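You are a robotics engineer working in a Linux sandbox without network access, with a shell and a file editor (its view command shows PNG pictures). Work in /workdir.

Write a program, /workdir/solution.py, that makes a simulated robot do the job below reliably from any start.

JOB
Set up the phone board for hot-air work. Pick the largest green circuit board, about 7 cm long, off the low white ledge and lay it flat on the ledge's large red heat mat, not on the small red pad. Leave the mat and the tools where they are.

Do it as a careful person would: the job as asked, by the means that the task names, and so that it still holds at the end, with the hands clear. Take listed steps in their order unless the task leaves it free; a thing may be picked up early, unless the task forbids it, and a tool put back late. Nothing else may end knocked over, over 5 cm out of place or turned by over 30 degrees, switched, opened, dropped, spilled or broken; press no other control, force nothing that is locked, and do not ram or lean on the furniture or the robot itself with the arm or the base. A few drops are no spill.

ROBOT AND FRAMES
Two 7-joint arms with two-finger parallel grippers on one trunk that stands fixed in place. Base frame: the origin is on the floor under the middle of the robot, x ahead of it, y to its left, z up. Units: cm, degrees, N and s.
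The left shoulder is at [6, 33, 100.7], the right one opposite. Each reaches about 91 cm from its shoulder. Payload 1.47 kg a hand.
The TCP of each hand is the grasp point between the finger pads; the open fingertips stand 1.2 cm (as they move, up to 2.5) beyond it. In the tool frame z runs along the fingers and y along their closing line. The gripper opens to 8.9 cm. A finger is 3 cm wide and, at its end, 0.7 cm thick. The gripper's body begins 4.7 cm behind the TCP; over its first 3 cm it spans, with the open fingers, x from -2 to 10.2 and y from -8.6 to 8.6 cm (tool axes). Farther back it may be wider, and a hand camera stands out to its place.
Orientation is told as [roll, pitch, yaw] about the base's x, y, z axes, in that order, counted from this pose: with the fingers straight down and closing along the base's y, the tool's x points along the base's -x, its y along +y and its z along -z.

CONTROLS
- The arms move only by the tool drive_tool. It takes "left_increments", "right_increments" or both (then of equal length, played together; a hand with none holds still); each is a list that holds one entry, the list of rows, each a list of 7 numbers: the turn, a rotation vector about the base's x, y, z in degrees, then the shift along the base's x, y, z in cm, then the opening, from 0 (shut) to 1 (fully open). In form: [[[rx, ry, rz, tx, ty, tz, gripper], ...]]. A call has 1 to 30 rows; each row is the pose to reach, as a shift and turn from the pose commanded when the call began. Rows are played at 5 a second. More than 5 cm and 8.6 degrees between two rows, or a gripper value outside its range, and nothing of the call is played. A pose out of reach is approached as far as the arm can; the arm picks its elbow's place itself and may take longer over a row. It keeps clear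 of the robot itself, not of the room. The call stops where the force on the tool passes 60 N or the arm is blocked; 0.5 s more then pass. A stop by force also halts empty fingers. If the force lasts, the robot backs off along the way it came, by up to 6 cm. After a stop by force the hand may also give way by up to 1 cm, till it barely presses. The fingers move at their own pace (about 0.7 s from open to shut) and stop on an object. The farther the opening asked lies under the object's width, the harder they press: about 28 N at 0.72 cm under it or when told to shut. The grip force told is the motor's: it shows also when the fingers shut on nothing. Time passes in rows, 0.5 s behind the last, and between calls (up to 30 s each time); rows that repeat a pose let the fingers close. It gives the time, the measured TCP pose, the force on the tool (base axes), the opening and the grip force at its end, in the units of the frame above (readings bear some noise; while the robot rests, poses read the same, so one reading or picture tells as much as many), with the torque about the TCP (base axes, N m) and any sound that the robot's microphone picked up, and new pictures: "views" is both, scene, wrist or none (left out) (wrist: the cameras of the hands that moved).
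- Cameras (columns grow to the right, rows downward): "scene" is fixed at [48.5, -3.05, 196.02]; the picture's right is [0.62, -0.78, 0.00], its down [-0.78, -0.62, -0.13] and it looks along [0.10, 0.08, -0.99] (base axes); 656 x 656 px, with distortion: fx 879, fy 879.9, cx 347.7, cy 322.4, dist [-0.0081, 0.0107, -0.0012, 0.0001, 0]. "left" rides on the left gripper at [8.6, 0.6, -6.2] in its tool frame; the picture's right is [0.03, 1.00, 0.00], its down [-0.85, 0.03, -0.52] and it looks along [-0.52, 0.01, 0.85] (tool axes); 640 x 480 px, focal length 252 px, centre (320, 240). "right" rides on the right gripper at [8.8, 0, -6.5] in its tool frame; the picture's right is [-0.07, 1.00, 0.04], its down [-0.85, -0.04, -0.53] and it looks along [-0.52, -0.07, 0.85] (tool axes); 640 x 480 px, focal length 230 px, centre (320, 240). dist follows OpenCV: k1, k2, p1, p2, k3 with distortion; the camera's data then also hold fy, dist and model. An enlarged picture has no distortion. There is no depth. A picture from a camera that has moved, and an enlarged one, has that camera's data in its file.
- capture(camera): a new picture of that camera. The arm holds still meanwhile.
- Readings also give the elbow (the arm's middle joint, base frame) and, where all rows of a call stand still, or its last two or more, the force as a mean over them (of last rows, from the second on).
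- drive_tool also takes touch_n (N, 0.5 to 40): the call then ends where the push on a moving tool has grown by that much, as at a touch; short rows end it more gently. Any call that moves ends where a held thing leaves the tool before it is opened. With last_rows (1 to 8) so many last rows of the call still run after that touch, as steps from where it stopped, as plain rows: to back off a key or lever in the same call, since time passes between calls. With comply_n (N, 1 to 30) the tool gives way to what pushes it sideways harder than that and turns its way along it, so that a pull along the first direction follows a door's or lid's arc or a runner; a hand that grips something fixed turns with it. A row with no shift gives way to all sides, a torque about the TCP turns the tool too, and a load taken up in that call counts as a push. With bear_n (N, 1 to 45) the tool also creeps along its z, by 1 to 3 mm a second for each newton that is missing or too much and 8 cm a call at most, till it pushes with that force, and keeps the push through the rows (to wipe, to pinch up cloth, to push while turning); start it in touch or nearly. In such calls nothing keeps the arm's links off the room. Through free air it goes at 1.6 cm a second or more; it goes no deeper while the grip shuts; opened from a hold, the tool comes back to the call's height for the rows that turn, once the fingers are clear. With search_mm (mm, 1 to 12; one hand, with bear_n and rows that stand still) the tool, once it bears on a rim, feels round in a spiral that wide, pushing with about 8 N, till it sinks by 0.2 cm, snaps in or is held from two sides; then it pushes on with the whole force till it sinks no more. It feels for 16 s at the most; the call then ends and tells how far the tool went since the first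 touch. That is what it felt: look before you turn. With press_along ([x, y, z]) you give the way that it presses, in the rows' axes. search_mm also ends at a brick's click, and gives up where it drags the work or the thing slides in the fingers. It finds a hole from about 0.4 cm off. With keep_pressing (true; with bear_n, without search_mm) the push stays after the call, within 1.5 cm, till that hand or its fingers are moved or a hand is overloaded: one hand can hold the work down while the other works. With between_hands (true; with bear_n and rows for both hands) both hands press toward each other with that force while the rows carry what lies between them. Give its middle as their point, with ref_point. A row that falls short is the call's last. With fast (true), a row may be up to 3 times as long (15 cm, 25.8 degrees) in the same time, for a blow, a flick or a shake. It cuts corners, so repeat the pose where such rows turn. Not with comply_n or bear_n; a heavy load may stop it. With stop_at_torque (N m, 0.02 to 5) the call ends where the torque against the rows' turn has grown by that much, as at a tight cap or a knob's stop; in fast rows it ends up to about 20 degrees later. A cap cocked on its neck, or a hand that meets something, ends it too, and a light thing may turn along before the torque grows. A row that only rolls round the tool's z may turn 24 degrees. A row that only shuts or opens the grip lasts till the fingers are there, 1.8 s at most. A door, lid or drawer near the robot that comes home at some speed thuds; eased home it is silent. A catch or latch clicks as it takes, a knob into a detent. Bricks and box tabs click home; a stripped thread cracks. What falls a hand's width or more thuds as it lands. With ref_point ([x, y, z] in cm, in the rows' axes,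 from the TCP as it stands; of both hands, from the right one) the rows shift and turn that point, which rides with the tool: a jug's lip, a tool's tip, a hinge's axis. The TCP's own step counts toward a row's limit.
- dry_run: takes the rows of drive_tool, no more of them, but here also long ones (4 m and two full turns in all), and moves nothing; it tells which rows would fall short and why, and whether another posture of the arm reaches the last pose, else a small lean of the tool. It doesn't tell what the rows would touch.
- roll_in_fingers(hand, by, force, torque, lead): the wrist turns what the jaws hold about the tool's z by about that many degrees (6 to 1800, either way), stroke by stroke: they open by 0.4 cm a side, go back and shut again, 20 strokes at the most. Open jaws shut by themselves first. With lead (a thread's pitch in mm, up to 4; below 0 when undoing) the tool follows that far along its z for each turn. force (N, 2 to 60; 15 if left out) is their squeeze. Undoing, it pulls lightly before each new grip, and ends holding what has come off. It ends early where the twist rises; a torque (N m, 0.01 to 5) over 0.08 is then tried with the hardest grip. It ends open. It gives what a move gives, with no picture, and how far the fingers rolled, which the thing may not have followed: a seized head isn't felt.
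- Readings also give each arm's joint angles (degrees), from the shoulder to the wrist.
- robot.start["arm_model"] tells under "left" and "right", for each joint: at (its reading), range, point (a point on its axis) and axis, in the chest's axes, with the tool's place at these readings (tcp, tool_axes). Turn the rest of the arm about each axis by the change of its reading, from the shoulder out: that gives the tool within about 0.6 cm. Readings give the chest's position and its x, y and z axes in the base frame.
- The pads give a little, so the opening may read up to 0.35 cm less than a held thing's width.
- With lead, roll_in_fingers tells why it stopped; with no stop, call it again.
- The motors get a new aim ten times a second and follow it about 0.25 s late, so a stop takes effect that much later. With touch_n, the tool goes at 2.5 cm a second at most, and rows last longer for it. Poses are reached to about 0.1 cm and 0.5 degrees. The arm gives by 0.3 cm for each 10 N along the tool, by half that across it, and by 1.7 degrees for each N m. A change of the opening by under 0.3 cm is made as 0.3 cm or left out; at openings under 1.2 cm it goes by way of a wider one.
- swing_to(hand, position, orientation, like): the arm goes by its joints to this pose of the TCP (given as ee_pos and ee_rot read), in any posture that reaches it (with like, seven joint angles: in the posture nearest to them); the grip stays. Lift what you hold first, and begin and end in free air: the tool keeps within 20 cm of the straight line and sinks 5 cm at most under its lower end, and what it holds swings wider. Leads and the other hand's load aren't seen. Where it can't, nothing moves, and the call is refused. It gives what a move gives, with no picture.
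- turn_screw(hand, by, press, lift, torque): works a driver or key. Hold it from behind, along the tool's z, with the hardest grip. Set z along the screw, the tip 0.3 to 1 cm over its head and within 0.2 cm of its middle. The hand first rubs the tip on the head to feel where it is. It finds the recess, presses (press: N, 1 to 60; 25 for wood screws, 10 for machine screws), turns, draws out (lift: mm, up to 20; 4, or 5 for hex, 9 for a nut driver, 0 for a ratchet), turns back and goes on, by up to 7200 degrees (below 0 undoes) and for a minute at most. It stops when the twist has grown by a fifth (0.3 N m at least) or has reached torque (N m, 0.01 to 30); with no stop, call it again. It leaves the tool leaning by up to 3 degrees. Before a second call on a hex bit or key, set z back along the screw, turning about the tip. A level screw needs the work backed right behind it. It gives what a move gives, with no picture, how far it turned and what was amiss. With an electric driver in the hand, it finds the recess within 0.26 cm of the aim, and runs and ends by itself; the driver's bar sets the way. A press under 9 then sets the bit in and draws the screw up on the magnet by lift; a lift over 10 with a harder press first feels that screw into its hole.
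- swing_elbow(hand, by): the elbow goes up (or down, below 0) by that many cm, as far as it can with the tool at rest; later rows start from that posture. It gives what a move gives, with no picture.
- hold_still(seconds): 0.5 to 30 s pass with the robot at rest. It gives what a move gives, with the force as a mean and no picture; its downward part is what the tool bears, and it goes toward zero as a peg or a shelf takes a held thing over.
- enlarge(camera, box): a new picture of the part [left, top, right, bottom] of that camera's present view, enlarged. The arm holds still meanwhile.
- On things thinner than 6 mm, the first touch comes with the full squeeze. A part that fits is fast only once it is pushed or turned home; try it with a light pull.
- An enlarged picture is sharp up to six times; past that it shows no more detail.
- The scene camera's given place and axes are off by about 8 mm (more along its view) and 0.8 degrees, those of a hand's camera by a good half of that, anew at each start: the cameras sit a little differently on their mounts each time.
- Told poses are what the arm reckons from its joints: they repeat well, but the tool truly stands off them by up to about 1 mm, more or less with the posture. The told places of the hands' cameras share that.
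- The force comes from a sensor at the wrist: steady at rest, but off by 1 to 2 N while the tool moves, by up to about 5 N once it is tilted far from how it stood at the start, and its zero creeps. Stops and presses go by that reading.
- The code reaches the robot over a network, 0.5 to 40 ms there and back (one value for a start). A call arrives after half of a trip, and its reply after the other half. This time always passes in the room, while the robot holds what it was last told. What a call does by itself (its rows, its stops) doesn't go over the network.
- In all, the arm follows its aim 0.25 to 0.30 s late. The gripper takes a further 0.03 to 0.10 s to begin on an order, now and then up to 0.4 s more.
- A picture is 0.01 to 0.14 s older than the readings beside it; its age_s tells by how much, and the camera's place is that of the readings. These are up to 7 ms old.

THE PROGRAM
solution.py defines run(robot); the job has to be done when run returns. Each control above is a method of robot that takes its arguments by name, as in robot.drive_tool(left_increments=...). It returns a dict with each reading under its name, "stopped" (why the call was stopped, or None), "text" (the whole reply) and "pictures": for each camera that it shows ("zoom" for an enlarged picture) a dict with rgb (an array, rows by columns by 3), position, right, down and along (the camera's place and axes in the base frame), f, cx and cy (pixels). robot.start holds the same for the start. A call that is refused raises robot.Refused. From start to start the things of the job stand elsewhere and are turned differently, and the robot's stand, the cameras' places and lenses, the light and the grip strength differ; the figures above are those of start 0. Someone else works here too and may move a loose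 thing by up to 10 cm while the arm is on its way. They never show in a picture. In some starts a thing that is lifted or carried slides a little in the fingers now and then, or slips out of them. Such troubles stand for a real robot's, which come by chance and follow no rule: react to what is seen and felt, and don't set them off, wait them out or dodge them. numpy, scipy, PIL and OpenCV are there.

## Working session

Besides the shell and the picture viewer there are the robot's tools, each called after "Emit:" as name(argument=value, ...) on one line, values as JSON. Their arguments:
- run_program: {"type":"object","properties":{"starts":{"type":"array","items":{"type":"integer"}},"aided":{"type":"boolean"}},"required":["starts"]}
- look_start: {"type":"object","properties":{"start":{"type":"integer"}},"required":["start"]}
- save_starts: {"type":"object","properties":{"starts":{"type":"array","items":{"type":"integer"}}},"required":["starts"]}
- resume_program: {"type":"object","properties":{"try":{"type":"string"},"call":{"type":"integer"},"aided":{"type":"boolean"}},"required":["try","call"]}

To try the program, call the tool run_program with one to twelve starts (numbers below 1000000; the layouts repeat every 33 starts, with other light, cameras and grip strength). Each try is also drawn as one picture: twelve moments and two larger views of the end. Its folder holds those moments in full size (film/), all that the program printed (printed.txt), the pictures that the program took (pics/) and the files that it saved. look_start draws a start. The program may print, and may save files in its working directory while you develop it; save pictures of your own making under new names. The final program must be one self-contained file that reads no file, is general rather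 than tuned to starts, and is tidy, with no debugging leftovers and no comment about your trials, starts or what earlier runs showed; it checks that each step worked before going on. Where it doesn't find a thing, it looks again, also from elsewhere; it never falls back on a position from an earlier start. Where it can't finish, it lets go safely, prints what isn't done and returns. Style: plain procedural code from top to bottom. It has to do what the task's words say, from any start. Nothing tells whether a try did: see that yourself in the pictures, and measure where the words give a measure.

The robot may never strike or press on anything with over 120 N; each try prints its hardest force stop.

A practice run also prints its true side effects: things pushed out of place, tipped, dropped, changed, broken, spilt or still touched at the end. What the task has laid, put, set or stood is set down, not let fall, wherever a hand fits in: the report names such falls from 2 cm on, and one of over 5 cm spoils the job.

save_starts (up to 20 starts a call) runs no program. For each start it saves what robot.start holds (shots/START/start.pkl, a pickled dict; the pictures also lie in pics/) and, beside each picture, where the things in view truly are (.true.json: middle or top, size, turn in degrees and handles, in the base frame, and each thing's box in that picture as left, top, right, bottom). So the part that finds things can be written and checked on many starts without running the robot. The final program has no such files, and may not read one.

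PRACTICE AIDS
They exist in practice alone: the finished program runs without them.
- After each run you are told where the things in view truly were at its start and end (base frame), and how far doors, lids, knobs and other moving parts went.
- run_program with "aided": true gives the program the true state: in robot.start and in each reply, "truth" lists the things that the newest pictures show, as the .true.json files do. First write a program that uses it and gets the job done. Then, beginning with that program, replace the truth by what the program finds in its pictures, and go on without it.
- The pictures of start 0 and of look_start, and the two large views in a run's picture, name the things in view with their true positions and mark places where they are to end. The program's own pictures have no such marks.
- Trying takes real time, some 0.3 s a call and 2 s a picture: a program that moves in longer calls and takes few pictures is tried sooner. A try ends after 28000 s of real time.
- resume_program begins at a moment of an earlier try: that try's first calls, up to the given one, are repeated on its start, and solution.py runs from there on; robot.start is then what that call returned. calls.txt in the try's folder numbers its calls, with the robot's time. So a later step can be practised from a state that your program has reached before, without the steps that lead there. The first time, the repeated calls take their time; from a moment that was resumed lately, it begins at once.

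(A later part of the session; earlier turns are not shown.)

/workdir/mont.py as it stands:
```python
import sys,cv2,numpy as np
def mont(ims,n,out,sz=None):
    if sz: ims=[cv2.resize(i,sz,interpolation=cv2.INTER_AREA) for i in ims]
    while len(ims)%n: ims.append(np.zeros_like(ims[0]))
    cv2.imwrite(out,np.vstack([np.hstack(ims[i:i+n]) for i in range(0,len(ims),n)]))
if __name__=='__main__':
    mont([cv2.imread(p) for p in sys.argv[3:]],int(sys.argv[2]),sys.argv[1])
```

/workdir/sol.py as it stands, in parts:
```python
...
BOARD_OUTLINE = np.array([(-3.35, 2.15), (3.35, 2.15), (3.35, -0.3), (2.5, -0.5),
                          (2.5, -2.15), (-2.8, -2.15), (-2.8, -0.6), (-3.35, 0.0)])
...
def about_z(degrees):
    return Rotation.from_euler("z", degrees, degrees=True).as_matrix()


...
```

Emit:
run_program(starts=[26,27,28,29,30,31,32])

```text
start 26: the program ran to its end; ended at 132 s after 76 calls; force stops 0; side effects: none; picture: runs/053_start26/film.png
truly, at the start (base frame, cm): donor board middle [58.4, -25.5, 73.0], turned 11.0 degrees; worn heat mat top [64.8, 10.3, 73.0], turned -105.0 degrees; old toothbrush middle [65.4, 2.6, 73.7], turned -142.0 degrees; blue port board middle [76.9, 5.9, 78.6], turned -40.0 degrees; precision screwdriver middle [60.6, -14.0, 73.7], turned -156.0 degrees; SIM reader flex cable middle [77.3, 2.7, 78.6], turned 34.0 degrees; warmer dial middle [75.2, -25.3, 83.4], turned to 0.0 degrees (shut 0.0, open 270.0); opened phone middle [71.1, -19.8, 78.7], turned -102.0 degrees; red laminating pad middle [68.7, -10.8, 73.1], turned -75.0 degrees; warmer power switch middle [76.2, -20.9, 83.5], turned to -0.0 degrees (shut 0.0, open 24.0); clear wrapper film middle [67.2, -19.3, 73.0], its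 own corners [[63.7, -16.2, 73.5], [64.5, -23.1, 72.8], [70.7, -22.4, 72.8], [69.9, -15.5, 73.6]], 100% lying open; display label card middle [83.5, -0.3, 78.6], turned -28.0 degrees; camera bracket middle [85.0, 15.4, 78.8], turned -80.0 degrees; black SIM tray middle [86.7, 2.8, 78.7], turned -9.0 degrees; buzzer module middle [83.4, 26.2, 78.8], turned -81.0 degrees; UV start key middle [74.8, -52.3, 87.3], slid to -0.0 (shut 0.0, open 0.2)
truly, at the end (base frame, cm): donor board middle [65.3, 14.0, 73.2], turned -8.0 degrees; worn heat mat top [64.8, 10.3, 73.0], turned -105.0 degrees; old toothbrush middle [65.4, 2.6, 73.7], turned -142.0 degrees; blue port board middle [76.9, 5.9, 78.6], turned -40.0 degrees; SIM reader flex cable middle [77.3, 2.7, 78.6], turned 34.0 degrees; camera bracket middle [85.0, 15.4, 78.8], turned -80.0 degrees; UV curing lamp middle [75.6, -48.6, 82.7], turned -96.0 degrees; display label card middle [83.5, -0.3, 78.6], turned -28.0 degrees; red laminating pad middle [69.4, -9.5, 73.1], turned -85.0 degrees; black SIM tray middle [86.7, 2.8, 78.7], turned -9.0 degrees; precision screwdriver middle [60.6, -14.0, 73.7], turned -156.0 degrees; blue SIM tray middle [89.0, 5.4, 78.7], turned -19.0 degrees; warmer dial middle [75.2, -25.3, 83.4], turned to 0.0 degrees (shut 0.0, open 270.0); cracked screen glass middle [89.2, 26.6, 79.1], turned 4.0 degrees; silicone repair mat middle [91.2, 12.3, 78.5], turned -96.0 degrees; white loudspeaker middle [89.9, 2.1, 78.7], turned -12.0 degrees
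truly, parts that move: warmer dial turns from 0 (shut) to 270 (open) degrees: 0 at the start, 0 to 0 on the way, 0 at the end; warmer power switch turns from 0 (shut) to 24 (open) degrees: -0 at the start, -0 to -0 on the way, -0 at the end; UV start key slides from 0 (shut) to 2 (open) mm: -0 at the start, -0 to -0 on the way, -0 at the end; tweezer leg turns from 0 (shut) to 6 (open) degrees: -0 at the start, -0 to -0 on the way, -0 at the end
The board lies flat on the large red mat.

start 27: the program ran to its end; ended at 58 s after 34 calls; force stops 0; side effects: none; picture: runs/053_start27/film.png
truly, at the start (base frame, cm): donor board middle [57.8, -22.3, 71.9], turned -3.0 degrees; worn heat mat top [61.0, 15.1, 71.9], turned -90.0 degrees; precision screwdriver middle [59.1, -10.1, 72.6], turned -148.0 degrees; warmer dial middle [75.3, -19.0, 82.3], turned to 0.0 degrees (shut 0.0, open 270.0); opened phone middle [70.4, -14.8, 77.6], turned -82.0 degrees; warmer power switch middle [75.6, -14.5, 82.4], turned to -0.0 degrees (shut 0.0, open 24.0); clear wrapper film middle [66.4, -14.3, 71.9], its own corners [[62.5, -11.7, 72.4], [64.3, -18.4, 71.7], [70.3, -16.8, 71.7], [68.5, -10.1, 72.4]], 100% lying open; red laminating pad middle [66.7, -5.4, 72.0], turned -66.0 degrees; UV curing lamp middle [79.1, -42.0, 81.6], turned -87.0 degrees; old toothbrush middle [63.6, 7.8, 72.6], turned -127.0 degrees; charger power switch middle [86.7, -27.5, 79.1], turned to -0.0 degrees (shut 0.0, open 24.0); screen warmer middle [86.9, -13.3, 82.5], turned -87.0 degrees; blue port board middle [72.2, 12.1, 77.5], turned -31.0 degrees; SIM reader flex cable middle [73.1, 9.0, 77.5], turned 42.0 degrees; scratched circuit board middle [78.7,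 -54.2, 77.3], turned -99.0 degrees; cell charger middle [92.5, -28.8, 79.2], turned -87.0 degrees
truly, at the end (base frame, cm): donor board middle [60.8, 18.3, 72.1], turned 3.0 degrees; worn heat mat top [61.0, 15.1, 71.9], turned -90.0 degrees; old toothbrush middle [63.6, 7.8, 72.6], turned -127.0 degrees; blue port board middle [72.2, 12.1, 77.5], turned -31.0 degrees; SIM reader flex cable middle [73.1, 9.0, 77.5], turned 42.0 degrees; scratched circuit board middle [78.7, -54.2, 77.3], turned -99.0 degrees; phone back cover middle [82.1, -61.4, 78.6], turned -87.0 degrees; camera bracket middle [78.9, 22.7, 77.7], turned -71.0 degrees; keypad phone middle [82.1, -61.4, 77.8], turned -87.0 degrees; light sensor board middle [81.2, 20.5, 77.5], turned -57.0 degrees; display label card middle [79.7, 7.0, 77.5], turned -19.0 degrees; UV curing lamp middle [79.1, -42.0, 81.6], turned -87.0 degrees; red laminating pad middle [66.7, -5.4, 72.0], turned -66.0 degrees; black SIM tray middle [82.4, 10.5, 77.6], turned 0.0 degrees; precision screwdriver middle [59.1, -10.1, 72.6], turned -148.0 degrees; blue SIM tray middle [84.3, 13.4, 77.6], turned -10.0 degrees
truly, parts that move: warmer dial turns from 0 (shut) to 270 (open) degrees: 0 at the start, 0 to 0 on the way, 0 at the end; warmer power switch turns from 0 (shut) to 24 (open) degrees: -0 at the start, -0 to -0 on the way, -0 at the end; charger power switch turns from 0 (shut) to 24 (open) degrees: -0 at the start, -0 to -0 on the way, -0 at the end
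The board lies flat on the large red mat.

start 28: the program ran to its end; ended at 62 s after 37 calls; force stops 0; side effects: none; picture: runs/053_start28/film.png
truly, at the start (base frame, cm): donor board middle [52.0, -17.0, 73.3], turned -7.0 degrees; worn heat mat top [59.8, 19.2, 73.3], turned -102.0 degrees; precision screwdriver middle [54.7, -6.8, 74.0], turned -157.0 degrees; warmer dial middle [69.2, -18.3, 83.7], turned to 0.0 degrees (shut 0.0, open 270.0); opened phone middle [65.2, -14.0, 79.0], turned -91.0 degrees; warmer power switch middle [70.3, -13.9, 83.8], turned to -0.0 degrees (shut 0.0, open 24.0); clear wrapper film middle [61.3, -12.2, 73.3], its own corners [[57.9, -9.0, 73.8], [58.5, -15.9, 73.1], [64.7, -15.3, 73.1], [64.0, -8.4, 73.8]], 100% lying open; old toothbrush middle [60.8, 11.5, 74.0], turned -139.0 degrees; red laminating pad middle [63.0, -3.6, 73.4], turned -76.0 degrees; UV start key middle [68.2, -45.3, 87.5], slid to -0.0 (shut 0.0, open 0.2); blue port board middle [71.3, 12.9, 78.9], turned -41.0 degrees; UV curing lamp middle [69.2, -41.6, 83.0], turned -97.0 degrees; SIM reader flex cable middle [71.7, 9.7, 79.0], turned 35.0 degrees; screen warmer middle [81.6, -14.6, 83.9], turned -97.0 degrees; charger power switch middle [79.1, -28.6, 80.5], turned to -0.0 degrees (shut 0.0, open 24.0)
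truly, at the end (base frame, cm): donor board middle [60.2, 23.1, 73.5], turned -6.0 degrees; worn heat mat top [59.8, 19.2, 73.3], turned -102.0 degrees; old toothbrush middle [60.8, 11.5, 74.0], turned -139.0 degrees; blue port board middle [71.3, 12.9, 78.9], turned -41.0 degrees; scratched circuit board middle [66.8, -53.5, 78.7], turned -107.0 degrees; SIM reader flex cable middle [71.7, 9.7, 79.0], turned 35.0 degrees; phone back cover middle [68.7, -59.9, 80.0], turned -93.0 degrees; keypad phone middle [68.7, -59.9, 79.2], turned -93.0 degrees; camera bracket middle [79.7, 22.2, 79.1], turned -81.0 degrees; UV curing lamp middle [69.2, -41.6, 83.0], turned -97.0 degrees; light sensor board middle [81.6, 19.7, 78.9], turned -67.0 degrees; used paper wipe middle [82.9, 25.3, 79.0], its own corners [[80.7, 28.4, 78.9], [82.2, 21.7, 78.9], [85.1, 22.3, 78.9], [83.7, 29.0, 78.9]], 100% lying open; display label card middle [77.9, 6.6, 78.9], turned -29.0 degrees; black SIM tray middle [81.1, 9.6, 78.9], turned -10.0 degrees; red laminating pad middle [63.0, -3.6, 73.4], turned -76.0 degrees; blue SIM tray middle [83.5, 12.2, 78.9], turned -20.0 degrees
truly, parts that move: warmer dial turns from 0 (shut) to 270 (open) degrees: 0 at the start, 0 to 0 on the way, 0 at the end; warmer power switch turns from 0 (shut) to 24 (open) degrees: -0 at the start, -0 to -0 on the way, -0 at the end; UV start key slides from 0 (shut) to 2 (open) mm: -0 at the start, -0 to -0 on the way, -0 at the end; charger power switch turns from 0 (shut) to 24 (open) degrees: -0 at the start, -0 to -0 on the way, -0 at the end
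The board lies flat on the large red mat.

start 29: the program ran to its end; ended at 59 s after 34 calls; force stops 0; side effects: none; picture: runs/053_start29/film.png
truly, at the start (base frame, cm): donor board middle [61.6, -15.6, 73.3], turned -11.0 degrees; worn heat mat top [64.7, 23.5, 73.4], turned -88.0 degrees; warmer dial middle [79.1, -10.3, 83.7], turned to 0.0 degrees (shut 0.0, open 270.0); warmer power switch middle [79.5, -5.8, 83.8], turned to -0.0 degrees (shut 0.0, open 24.0); precision screwdriver middle [63.1, -1.2, 74.0], turned -148.0 degrees; opened phone middle [75.1, -2.3, 79.1], turned -88.0 degrees; clear wrapper film middle [70.3, -5.4, 73.4], its own corners [[66.5, -2.8, 73.8], [68.2, -9.6, 73.2], [74.2, -8.0, 73.2], [72.5, -1.3, 73.9]], 100% lying open; red laminating pad middle [70.7, 3.1, 73.4], turned -67.0 degrees; UV start key middle [82.4, -37.1, 87.6], slid to -0.0 (shut 0.0, open 0.2); UV curing lamp middle [82.7, -33.3, 83.0], turned -88.0 degrees; charger power switch middle [90.5, -18.9, 80.5], turned to -0.0 degrees (shut 0.0, open 24.0); screen warmer middle [90.8, -4.6, 83.9], turned -88.0 degrees; old toothbrush middle [67.5, 16.3, 74.1], turned -125.0 degrees; cell charger middle [96.2, -20.2, 80.6], turned -88.0 degrees; scratched circuit board middle [81.7, -45.5, 78.8], turned -94.0 degrees; blue port board middle [76.4, 20.8, 79.0], turned -32.0 degrees
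truly, at the end (base frame, cm): donor board middle [65.0, 26.8, 73.6], turned 2.0 degrees; worn heat mat top [64.7, 23.5, 73.4], turned -88.0 degrees; phone back cover middle [82.4, -51.5, 80.1], turned -95.0 degrees; keypad phone middle [82.4, -51.5, 79.3], turned -95.0 degrees; old toothbrush middle [67.5, 16.3, 74.1], turned -125.0 degrees; UV start key middle [82.4, -37.1, 87.6], slid to -0.0 (shut 0.0, open 0.2); scratched circuit board middle [81.7, -45.5, 78.8], turned -94.0 degrees; blue port board middle [76.4, 20.8, 79.0], turned -32.0 degrees; SIM reader flex cable middle [77.3, 17.9, 79.0], turned 47.0 degrees; cracked screen middle [86.8, -60.6, 79.4], turned -88.0 degrees; cracked smartphone middle [86.8, -60.6, 78.9], turned -88.0 degrees; UV curing lamp middle [82.7, -33.3, 83.0], turned -88.0 degrees; camera bracket middle [83.2, 31.4, 79.2], turned -72.0 degrees; buzzer module middle [80.1, 41.9, 79.2], turned -73.0 degrees; display label card middle [83.8, 15.7, 79.0], turned -20.0 degrees; red laminating pad middle [70.7, 3.1, 73.4], turned -67.0 degrees
truly, parts that move: warmer dial turns from 0 (shut) to 270 (open) degrees: 0 at the start, 0 to 0 on the way, 0 at the end; warmer power switch turns from 0 (shut) to 24 (open) degrees: -0 at the start, -0 to -0 on the way, -0 at the end; UV start key slides from 0 (shut) to 2 (open) mm: -0 at the start, -0 to -0 on the way, -0 at the end; charger power switch turns from 0 (shut) to 24 (open) degrees: -0 at the start, -0 to -0 on the way, -0 at the end
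The board lies flat on the large red mat.

start 30: the program ran to its end; ended at 91 s after 53 calls; force stops 0; side effects: none; picture: runs/053_start30/film.png
truly, at the start (base frame, cm): donor board middle [64.1, -1.6, 73.1], turned 15.0 degrees; worn heat mat top [65.9, 33.9, 73.1], turned -85.0 degrees; precision screwdriver middle [65.2, 9.2, 73.8], turned -146.0 degrees; old toothbrush middle [69.0, 26.8, 73.8], turned -123.0 degrees; clear wrapper film middle [72.7, 5.3, 73.2], its own corners [[68.7, 7.7, 73.6], [70.7, 1.0, 72.9], [76.6, 2.8, 72.9], [74.7, 9.4, 73.7]], 100% lying open; warmer dial middle [81.7, 0.7, 83.5], turned to 0.0 degrees (shut 0.0, open 270.0); blue port board middle [77.7, 31.7, 78.7], turned -29.0 degrees; opened phone middle [77.3, 8.5, 78.8], turned -85.0 degrees; SIM reader flex cable middle [78.6, 28.7, 78.7], turned 44.0 degrees; warmer power switch middle [81.9, 5.2, 83.6], turned to -0.0 degrees (shut 0.0, open 24.0); red laminating pad middle [72.7, 13.9, 73.2], turned -64.0 degrees; UV start key middle [86.0, -25.9, 87.4], slid to -0.0 (shut 0.0, open 0.2); UV curing lamp middle [86.2, -22.1, 82.8], turned -85.0 degrees; display label card middle [85.3, 26.8, 78.7], turned -17.0 degrees
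truly, at the end (base frame, cm): donor board middle [65.8, 37.1, 73.3], turned 15.0 degrees; worn heat mat top [65.9, 33.9, 73.1], turned -85.0 degrees; old toothbrush middle [68.6, 27.1, 73.8], turned -115.0 degrees; blue port board middle [77.7, 31.7, 78.7], turned -29.0 degrees; SIM reader flex cable middle [78.6, 28.7, 78.7], turned 44.0 degrees; scratched circuit board middle [84.2, -35.6, 78.5], turned -92.0 degrees; camera bracket middle [84.0, 42.6, 78.9], turned -69.0 degrees; buzzer module middle [80.5, 52.9, 78.9], turned -70.0 degrees; display label card middle [85.3, 26.8, 78.7], turned -17.0 degrees; UV curing lamp middle [86.2, -22.1, 82.8], turned -85.0 degrees; red laminating pad middle [72.7, 13.9, 73.2], turned -64.0 degrees; headphone jack board middle [80.8, 56.2, 78.7], turned -34.0 degrees; precision screwdriver middle [65.2, 9.2, 73.8], turned -146.0 degrees; cracked screen glass middle [86.1, 54.3, 79.3], turned 15.0 degrees; silicone repair mat middle [90.6, 40.6, 78.6], turned -85.0 degrees; opened phone middle [77.3, 8.5, 78.8], turned -85.0 degrees
truly, parts that move: warmer dial turns from 0 (shut) to 270 (open) degrees: 0 at the start, 0 to 0 on the way, 0 at the end; warmer power switch turns from 0 (shut) to 24 (open) degrees: -0 at the start, -0 to -0 on the way, -0 at the end; UV start key slides from 0 (shut) to 2 (open) mm: -0 at the start, -0 to -0 on the way, -0 at the end
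The board lies flat on the large red mat.

start 31: the program ran to its end; ended at 75 s after 45 calls; force stops 0; side effects: none; picture: runs/053_start31/film.png
truly, at the start (base frame, cm): donor board middle [60.2, -6.8, 72.4], turned -3.0 degrees; worn heat mat top [64.9, 32.3, 72.4], turned -94.0 degrees; precision screwdriver middle [62.2, 5.8, 73.1], turned -151.0 degrees; opened phone middle [73.4, 0.9, 78.1], turned -92.0 degrees; warmer dial middle [77.8, -4.0, 82.8], turned to 0.0 degrees (shut 0.0, open 270.0); clear wrapper film middle [69.3, 1.2, 72.4], its own corners [[65.5, 4.0, 72.9], [66.9, -2.8, 72.2], [73.0, -1.6, 72.2], [71.6, 5.2, 72.9]], 100% lying open; warmer power switch middle [78.4, 0.5, 82.9], turned to -0.0 degrees (shut 0.0, open 24.0); old toothbrush middle [66.9, 24.8, 73.1], turned -131.0 degrees; red laminating pad middle [70.0, 9.9, 72.5], turned -69.0 degrees; blue port board middle [76.4, 27.2, 78.0], turned -34.0 degrees; SIM reader flex cable middle [77.1, 24.3, 78.1], turned 45.0 degrees
truly, at the end (base frame, cm): donor board middle [64.5, 35.0, 72.6], turned -3.0 degrees; worn heat mat top [64.9, 32.1, 72.4], turned -94.0 degrees; old toothbrush middle [67.0, 24.7, 73.1], turned -131.0 degrees; blue port board middle [76.4, 27.2, 78.0], turned -34.0 degrees; SIM reader flex cable middle [77.1, 24.3, 78.1], turned 45.0 degrees; scratched circuit board middle [77.0, -39.6, 77.8], turned -82.0 degrees; camera bracket middle [83.6, 37.5, 78.2], turned -74.0 degrees; UV curing lamp middle [80.5, -27.1, 82.1], turned -90.0 degrees; display label card middle [83.6, 21.7, 78.0], turned -22.0 degrees; red laminating pad middle [70.0, 9.9, 72.5], turned -69.0 degrees; black SIM tray middle [86.5, 25.1,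 78.1], turned -3.0 degrees; blue SIM tray middle [88.6, 28.0, 78.1], turned -13.0 degrees; cracked screen glass middle [86.6, 49.0, 78.5], turned 10.0 degrees; precision screwdriver middle [62.2, 5.8, 73.1], turned -151.0 degrees; silicone repair mat middle [90.0, 35.0, 77.9], turned -90.0 degrees; white loudspeaker middle [89.7, 24.7, 78.1], turned -6.0 degrees
truly, parts that move: warmer dial turns from 0 (shut) to 270 (open) degrees: 0 at the start, 0 to 0 on the way, 0 at the end; warmer power switch turns from 0 (shut) to 24 (open) degrees: -0 at the start, -0 to -0 on the way, -0 at the end; charger power switch turns from 0 (shut) to 24 (open) degrees: -0 at the start, -0 to -0 on the way, -0 at the end
The board lies flat on the large red mat.

start 32: the program ran to its end; ended at 59 s after 36 calls; force stops 0; side effects: none; picture: runs/053_start32/film.png
truly, at the start (base frame, cm): donor board middle [66.5, -10.5, 72.4], turned -15.0 degrees; worn heat mat top [71.8, 24.1, 72.4], turned -106.0 degrees; precision screwdriver middle [68.7, 0.3, 73.1], turned -155.0 degrees; warmer dial middle [83.6, -10.6, 82.8], turned to 0.0 degrees (shut 0.0, open 270.0); clear wrapper film middle [75.4, -4.7, 72.5], its own corners [[71.9, -1.7, 72.9], [72.8, -8.6, 72.2], [78.9, -7.8, 72.2], [78.0, -0.9, 73.0]], 100% lying open; opened phone middle [79.7, -2.3, 78.2], turned -92.0 degrees; warmer power switch middle [84.5, -6.2, 82.9], turned to -0.0 degrees (shut 0.0, open 24.0); red laminating pad middle [76.8, 4.0, 72.5], turned -73.0 degrees; UV curing lamp middle [84.4, -33.8, 82.1], turned -94.0 degrees; charger power switch middle [93.8, -20.4, 79.6], turned to -0.0 degrees (shut 0.0, open 24.0); old toothbrush middle [72.3, 16.4,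 73.1], turned -143.0 degrees; scratched circuit board middle [80.0, -46.0, 77.9], turned -86.0 degrees; screen warmer middle [95.8, -6.4, 83.0], turned -94.0 degrees; cell charger middle [99.4, -22.5, 79.7], turned -94.0 degrees
truly, at the end (base frame, cm): donor board middle [73.7, 25.5, 72.6], turned -3.0 degrees; worn heat mat top [71.8, 24.1, 72.4], turned -106.0 degrees; old toothbrush middle [72.3, 16.4, 73.1], turned -143.0 degrees; blue port board middle [84.5, 20.7, 78.1], turned -38.0 degrees; SIM reader flex cable middle [85.2, 17.5, 78.1], turned 35.0 degrees; display label card middle [91.3, 14.6, 78.0], turned -26.0 degrees; red laminating pad middle [76.8, 4.0, 72.5], turned -73.0 degrees; precision screwdriver middle [68.7, 0.3, 73.1], turned -155.0 degrees; black SIM tray middle [94.4, 17.7, 78.1], turned -7.0 degrees; opened phone middle [79.7, -2.3, 78.2], turned -92.0 degrees; white loudspeaker middle [97.6, 17.1, 78.2], turned -10.0 degrees; silicone repair mat middle [98.7, 27.4, 78.0], turned -94.0 degrees; vibration motor middle [98.1, 15.5, 78.2], turned 6.0 degrees; clear wrapper film middle [75.4, -4.7, 72.5], its own corners [[71.9, -1.7, 72.9], [72.8, -8.6, 72.2], [78.9, -7.8, 72.2], [78.0, -0.9, 73.0]], 100% lying open; speaker box middle [99.2, 14.4, 78.2], turned 17.0 degrees; warmer power switch middle [84.5, -6.2, 82.9], turned to -0.0 degrees (shut 0.0, open 24.0)
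truly, parts that move: warmer dial turns from 0 (shut) to 270 (open) degrees: 0 at the start, 0 to 0 on the way, 0 at the end; warmer power switch turns from 0 (shut) to 24 (open) degrees: -0 at the start, -0 to -0 on the way, -0 at the end; charger power switch turns from 0 (shut) to 24 (open) degrees: -0 at the start, -0 to -0 on the way, -0 at the end
The board lies flat on the large red mat.
```

```bash
cd /workdir; cmp solution.py runs/053_start32/solution.py && echo same; python - <<'E'
import numpy as np, glob, cv2
from sol import about_z, BOARD_OUTLINE
from mont import mont
R={20:(58.6,37.9,72.0,6,58.6,34.1,71.8,-86),21:(71.0,21.1,72.5,0,69.6,19.4,72.3,-98),22:(51.6,26.1,72.9,67,52.8,25.6,72.7,-89),23:(60.3,19.9,72.9,-2,59.9,16.1,72.7,-93),24:(73.6,25.7,73.8,1,73.7,22.2,73.6,-84),25:(67.9,18.5,72.3,-1,66.6,17.8,72.1,-108),26:(65.3,14.0,73.2,-8,64.8,10.3,73.0,-105),27:(60.8,18.3,72.1,3,61.0,15.1,71.9,-90),28:(60.2,23.1,73.5,-6,59.8,19.2,73.3,-102),29:(65.0,26.8,73.6,2,64.7,23.5,73.4,-88),30:(65.8,37.1,73.3,15,65.9,33.9,73.1,-85),31:(64.5,35.0,72.6,-3,64.9,32.1,72.4,-94),32:(73.7,25.5,72.6,-3,71.8,24.1,72.4,-106)}
ims=[]
for s,r in R.items():
    c=(BOARD_OUTLINE@about_z(r[3])[:2,:2].T+r[:2]-np.array(r[4:6]))@about_z(r[7])[:2,:2]
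    d=glob.glob('runs/05[23]_start%d'%s)[0]; P=sorted(glob.glob(d+'/pics/*.png'))
    print(s,'margin %.1f'%([8.5,6]-abs(c)).min(),'dz %.1f'%(r[2]-r[6]),[p.split('/')[-1][:-4] for p in P[7:]])
    im=cv2.resize(cv2.imread(P[-1])[20:320,120:520],(400,300)); cv2.putText(im,str(s),(5,28),0,1,(0,255,0),2); ims.append(im)
mont(ims+[np.zeros_like(im)]*2,5,'m1.png')
E
```

```text
same
20 margin 2.4 dz 0.2 ['026_left', '035_left', '041_left', '045_left']
21 margin 1.5 dz 0.2 ['024_left', '030_right', '034_right', '049_right', '055_left', '064_left', '070_left', '073_left']
22 margin 1.5 dz 0.2 ['024_left', '027_left', '031_left', '041_left', '050_left', '054_left']
23 margin 2.4 dz 0.2 ['024_left', '036_left', '039_left', '048_left', '055_left', '058_left']
24 margin 2.2 dz 0.2 ['024_left', '035_left', '041_left', '044_left']
25 margin 1.7 dz 0.2 ['026_left', '035_left', '041_left', '045_left']
26 margin 1.9 dz 0.2 ['021_right', '035_right', '042_left', '053_left', '060_right', '068_right', '075_left', '085_left', '091_left', '095_left']
27 margin 2.3 dz 0.2 ['024_left', '033_left', '039_left', '043_left']
28 margin 2.0 dz 0.2 ['026_left', '037_left', '043_left', '046_left']
29 margin 2.2 dz 0.2 ['024_left', '033_left', '039_left', '043_left']
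30 margin 2.5 dz 0.2 ['024_left', '036_left', '040_left', '047_left', '052_left', '064_left', '068_left']
31 margin 2.0 dz 0.2 ['026_left', '038_left', '041_left', '053_left', '057_left']
32 margin 1.2 dz 0.2 ['026_left', '035_left', '042_left', '045_left']
```

View /workdir/m1.png

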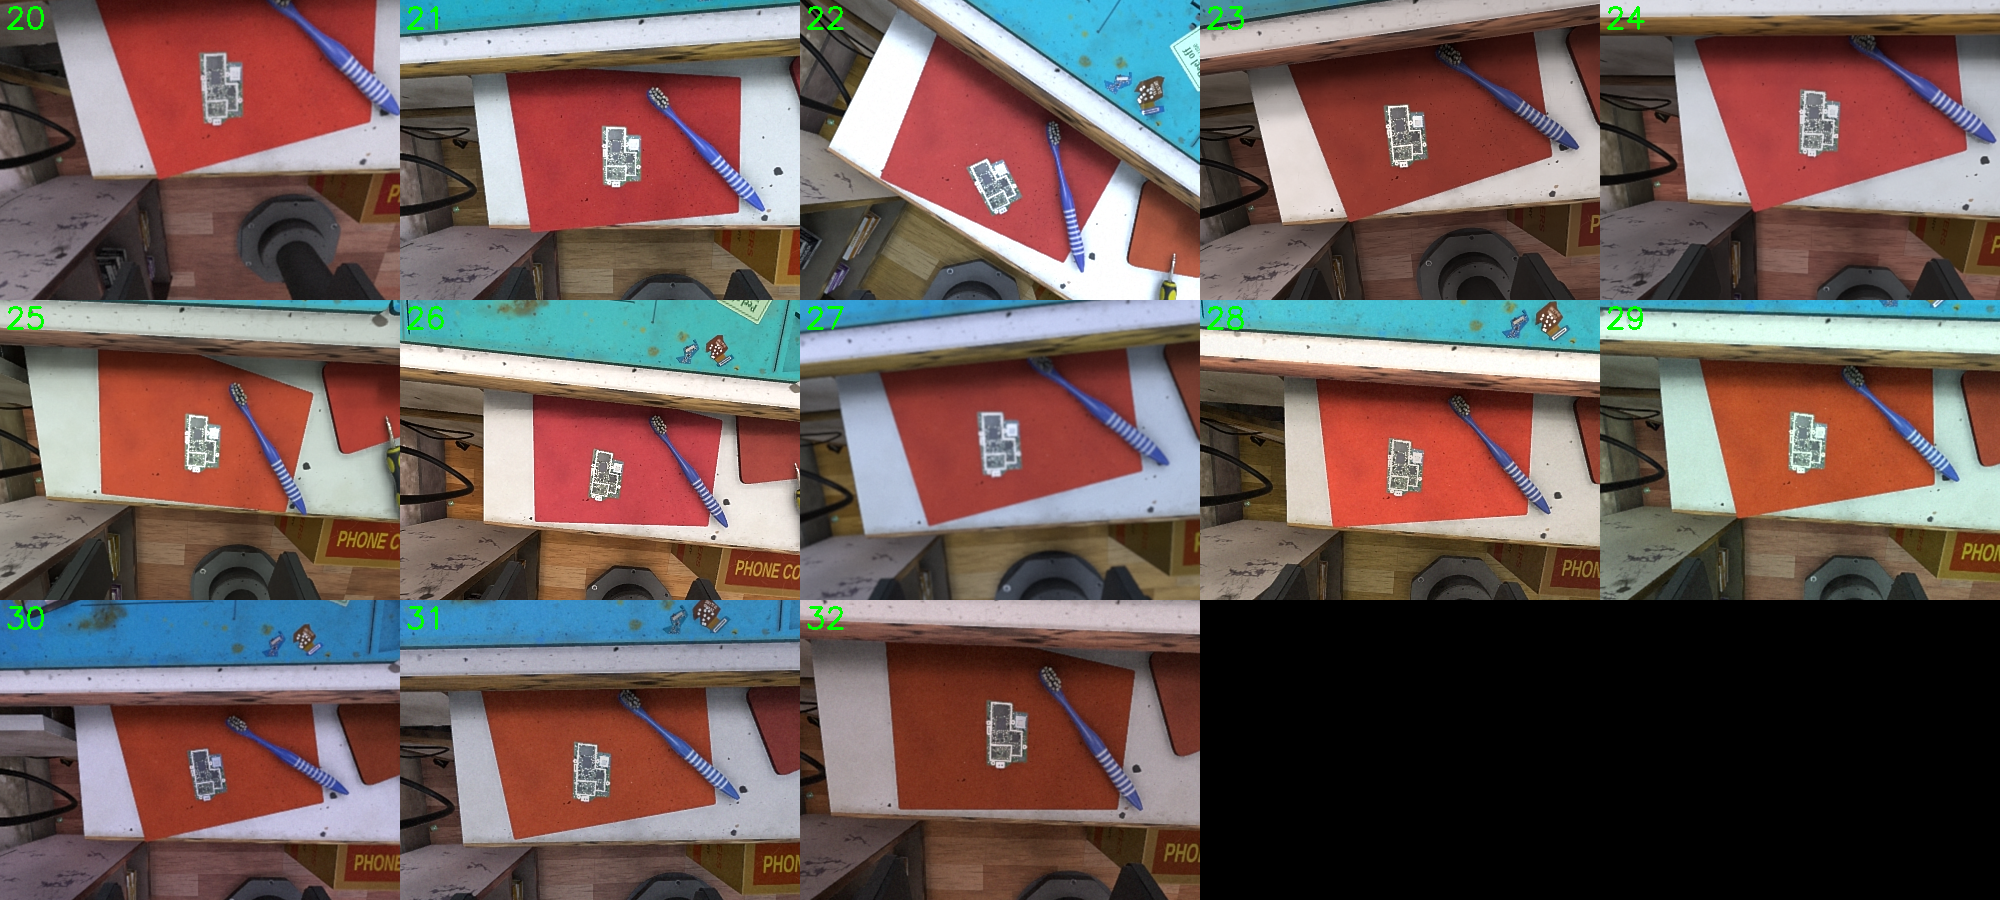

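```bash
cd /workdir && python - <<'E'
import numpy as np, glob, cv2
from mont import mont
ims=[]
for s in (21,22,23,26,30,31):
    d=glob.glob('runs/05[23]_start%d'%s)[0]; P=sorted(glob.glob(d+'/pics/*.png'))[7:-1][:7]
    for k in range(7):
        im=cv2.resize(cv2.imread(P[k])[40:400,80:560],(280,210)) if k<len(P) else np.zeros((210,280,3),np.uint8)
        if k<len(P): cv2.putText(im,'%d %s'%(s,P[k].split('/')[-1][:5]),(5,20),0,.6,(0,255,0),2)
        ims.append(im)
mont(ims,7,'m2.png')
E
```

```text
(no output)
```

View /workdir/m2.png

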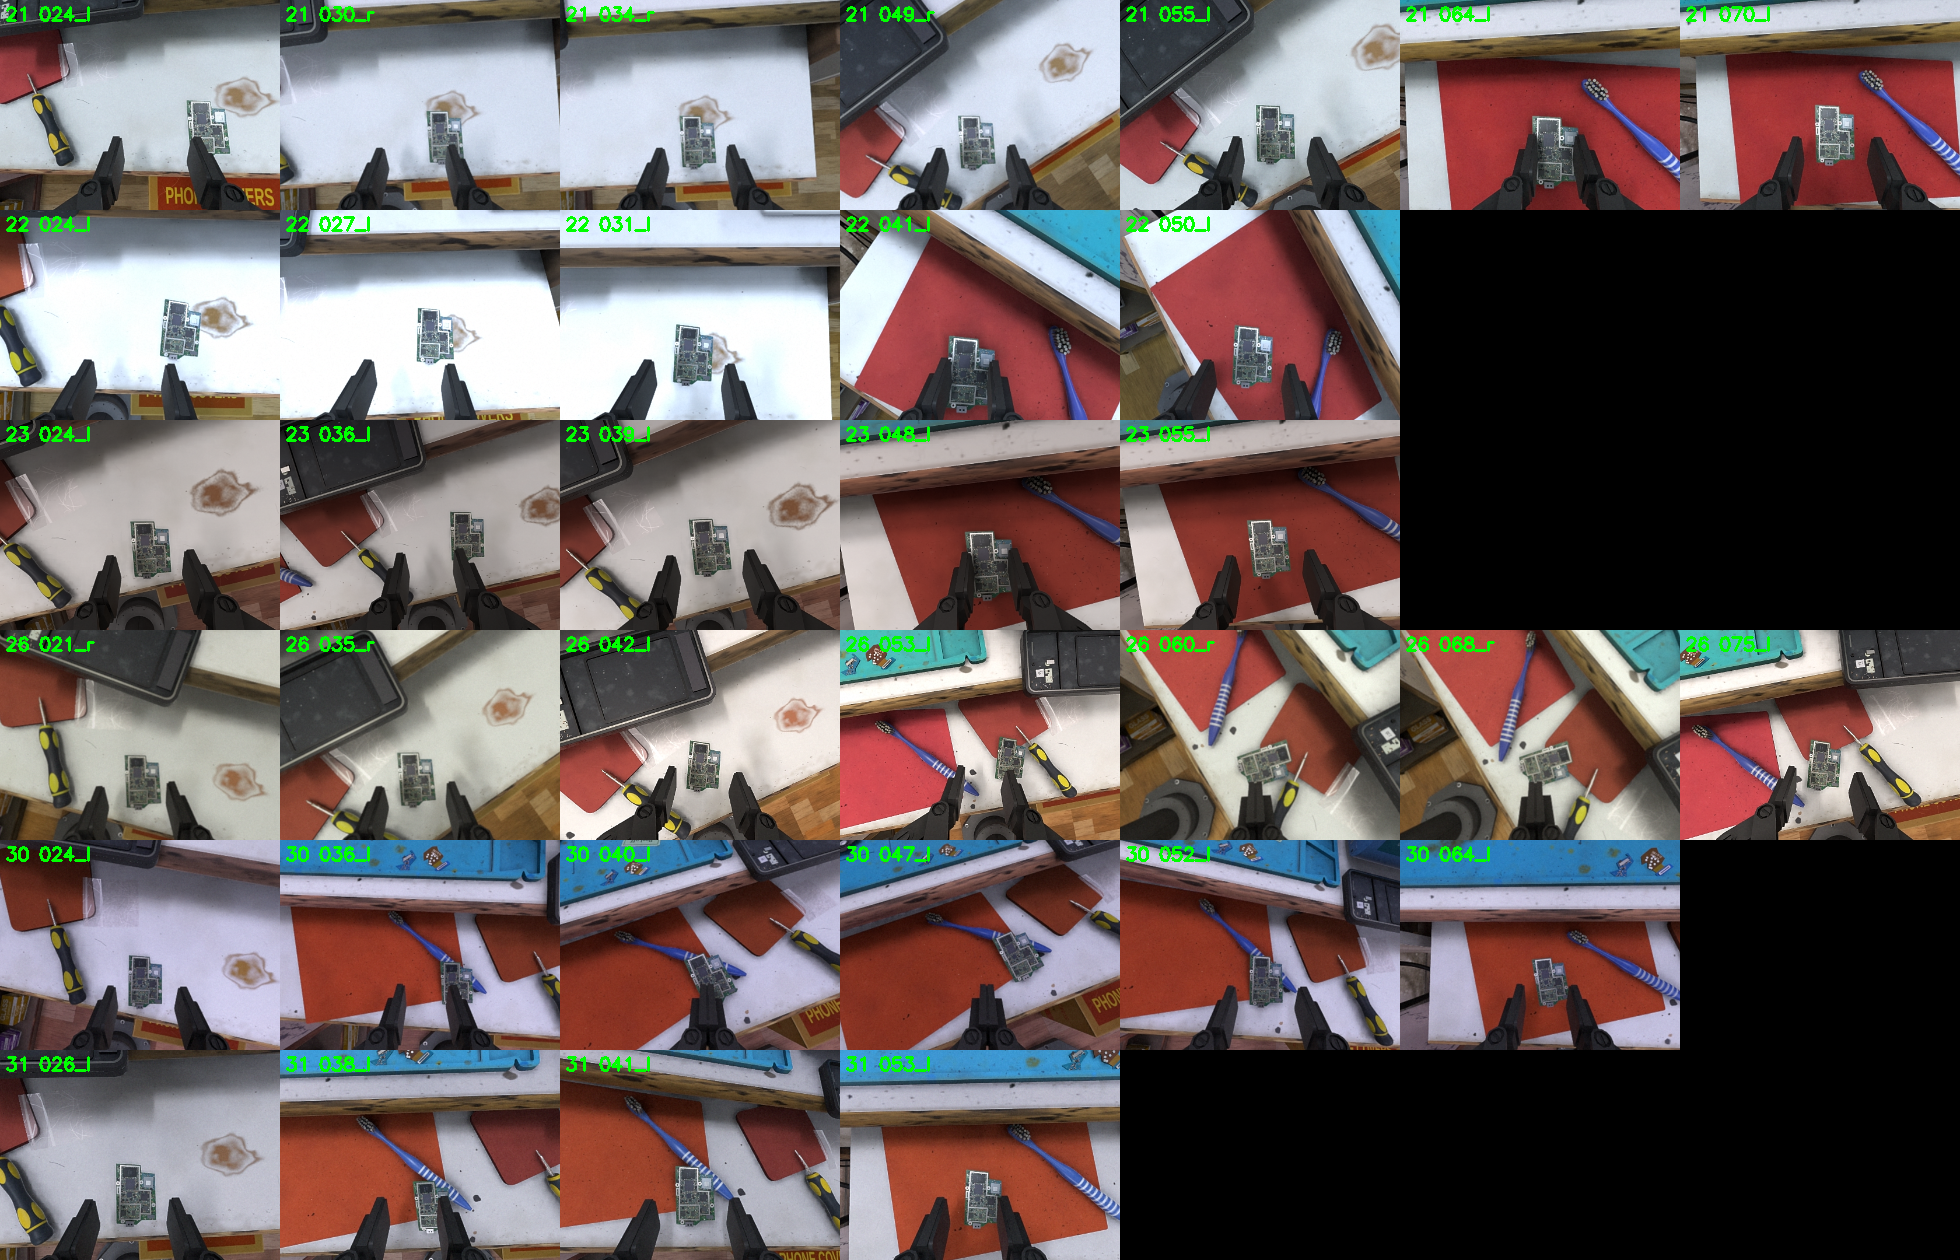

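```bash
cd /workdir && ls -la solution.py && wc -l solution.py && python3 -m py_compile solution.py && echo compiled; grep -nE "open\(|imwrite|pickle|truth|np\.save|np\.load|\.save\(" solution.py; ls -d */ | tail -30; find . -name "solution.py" -not -path "./solution.py" | sort | tail -5
```

```text
-rw-r--r-- 1 agent agent 52056 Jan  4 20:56 solution.py
1092 solution.py
compiled
__pycache__/
pics/
runs/
shots/
src/
src_bak16/
src_bak32/
src_bak35/
src_bak41/
src_bak45/
src_bak51/
start0/
./runs/053_start28/solution.py
./runs/053_start29/solution.py
./runs/053_start30/solution.py
./runs/053_start31/solution.py
./runs/053_start32/solution.py
```

```bash
cd /workdir && md5sum solution.py runs/052_*/solution.py runs/053_*/solution.py
```

```text
4a04342d22652d39309c60360f2c2204  solution.py
4a04342d22652d39309c60360f2c2204  runs/052_start20/solution.py
4a04342d22652d39309c60360f2c2204  runs/052_start21/solution.py
4a04342d22652d39309c60360f2c2204  runs/052_start22/solution.py
4a04342d22652d39309c60360f2c2204  runs/052_start23/solution.py
4a04342d22652d39309c60360f2c2204  runs/052_start24/solution.py
4a04342d22652d39309c60360f2c2204  runs/052_start25/solution.py
4a04342d22652d39309c60360f2c2204  runs/053_start26/solution.py
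4a04342d22652d39309c60360f2c2204  runs/053_start27/solution.py
4a04342d22652d39309c60360f2c2204  runs/053_start28/solution.py
4a04342d22652d39309c60360f2c2204  runs/053_start29/solution.py
4a04342d22652d39309c60360f2c2204  runs/053_start30/solution.py
4a04342d22652d39309c60360f2c2204  runs/053_start31/solution.py
4a04342d22652d39309c60360f2c2204  runs/053_start32/solution.py
```

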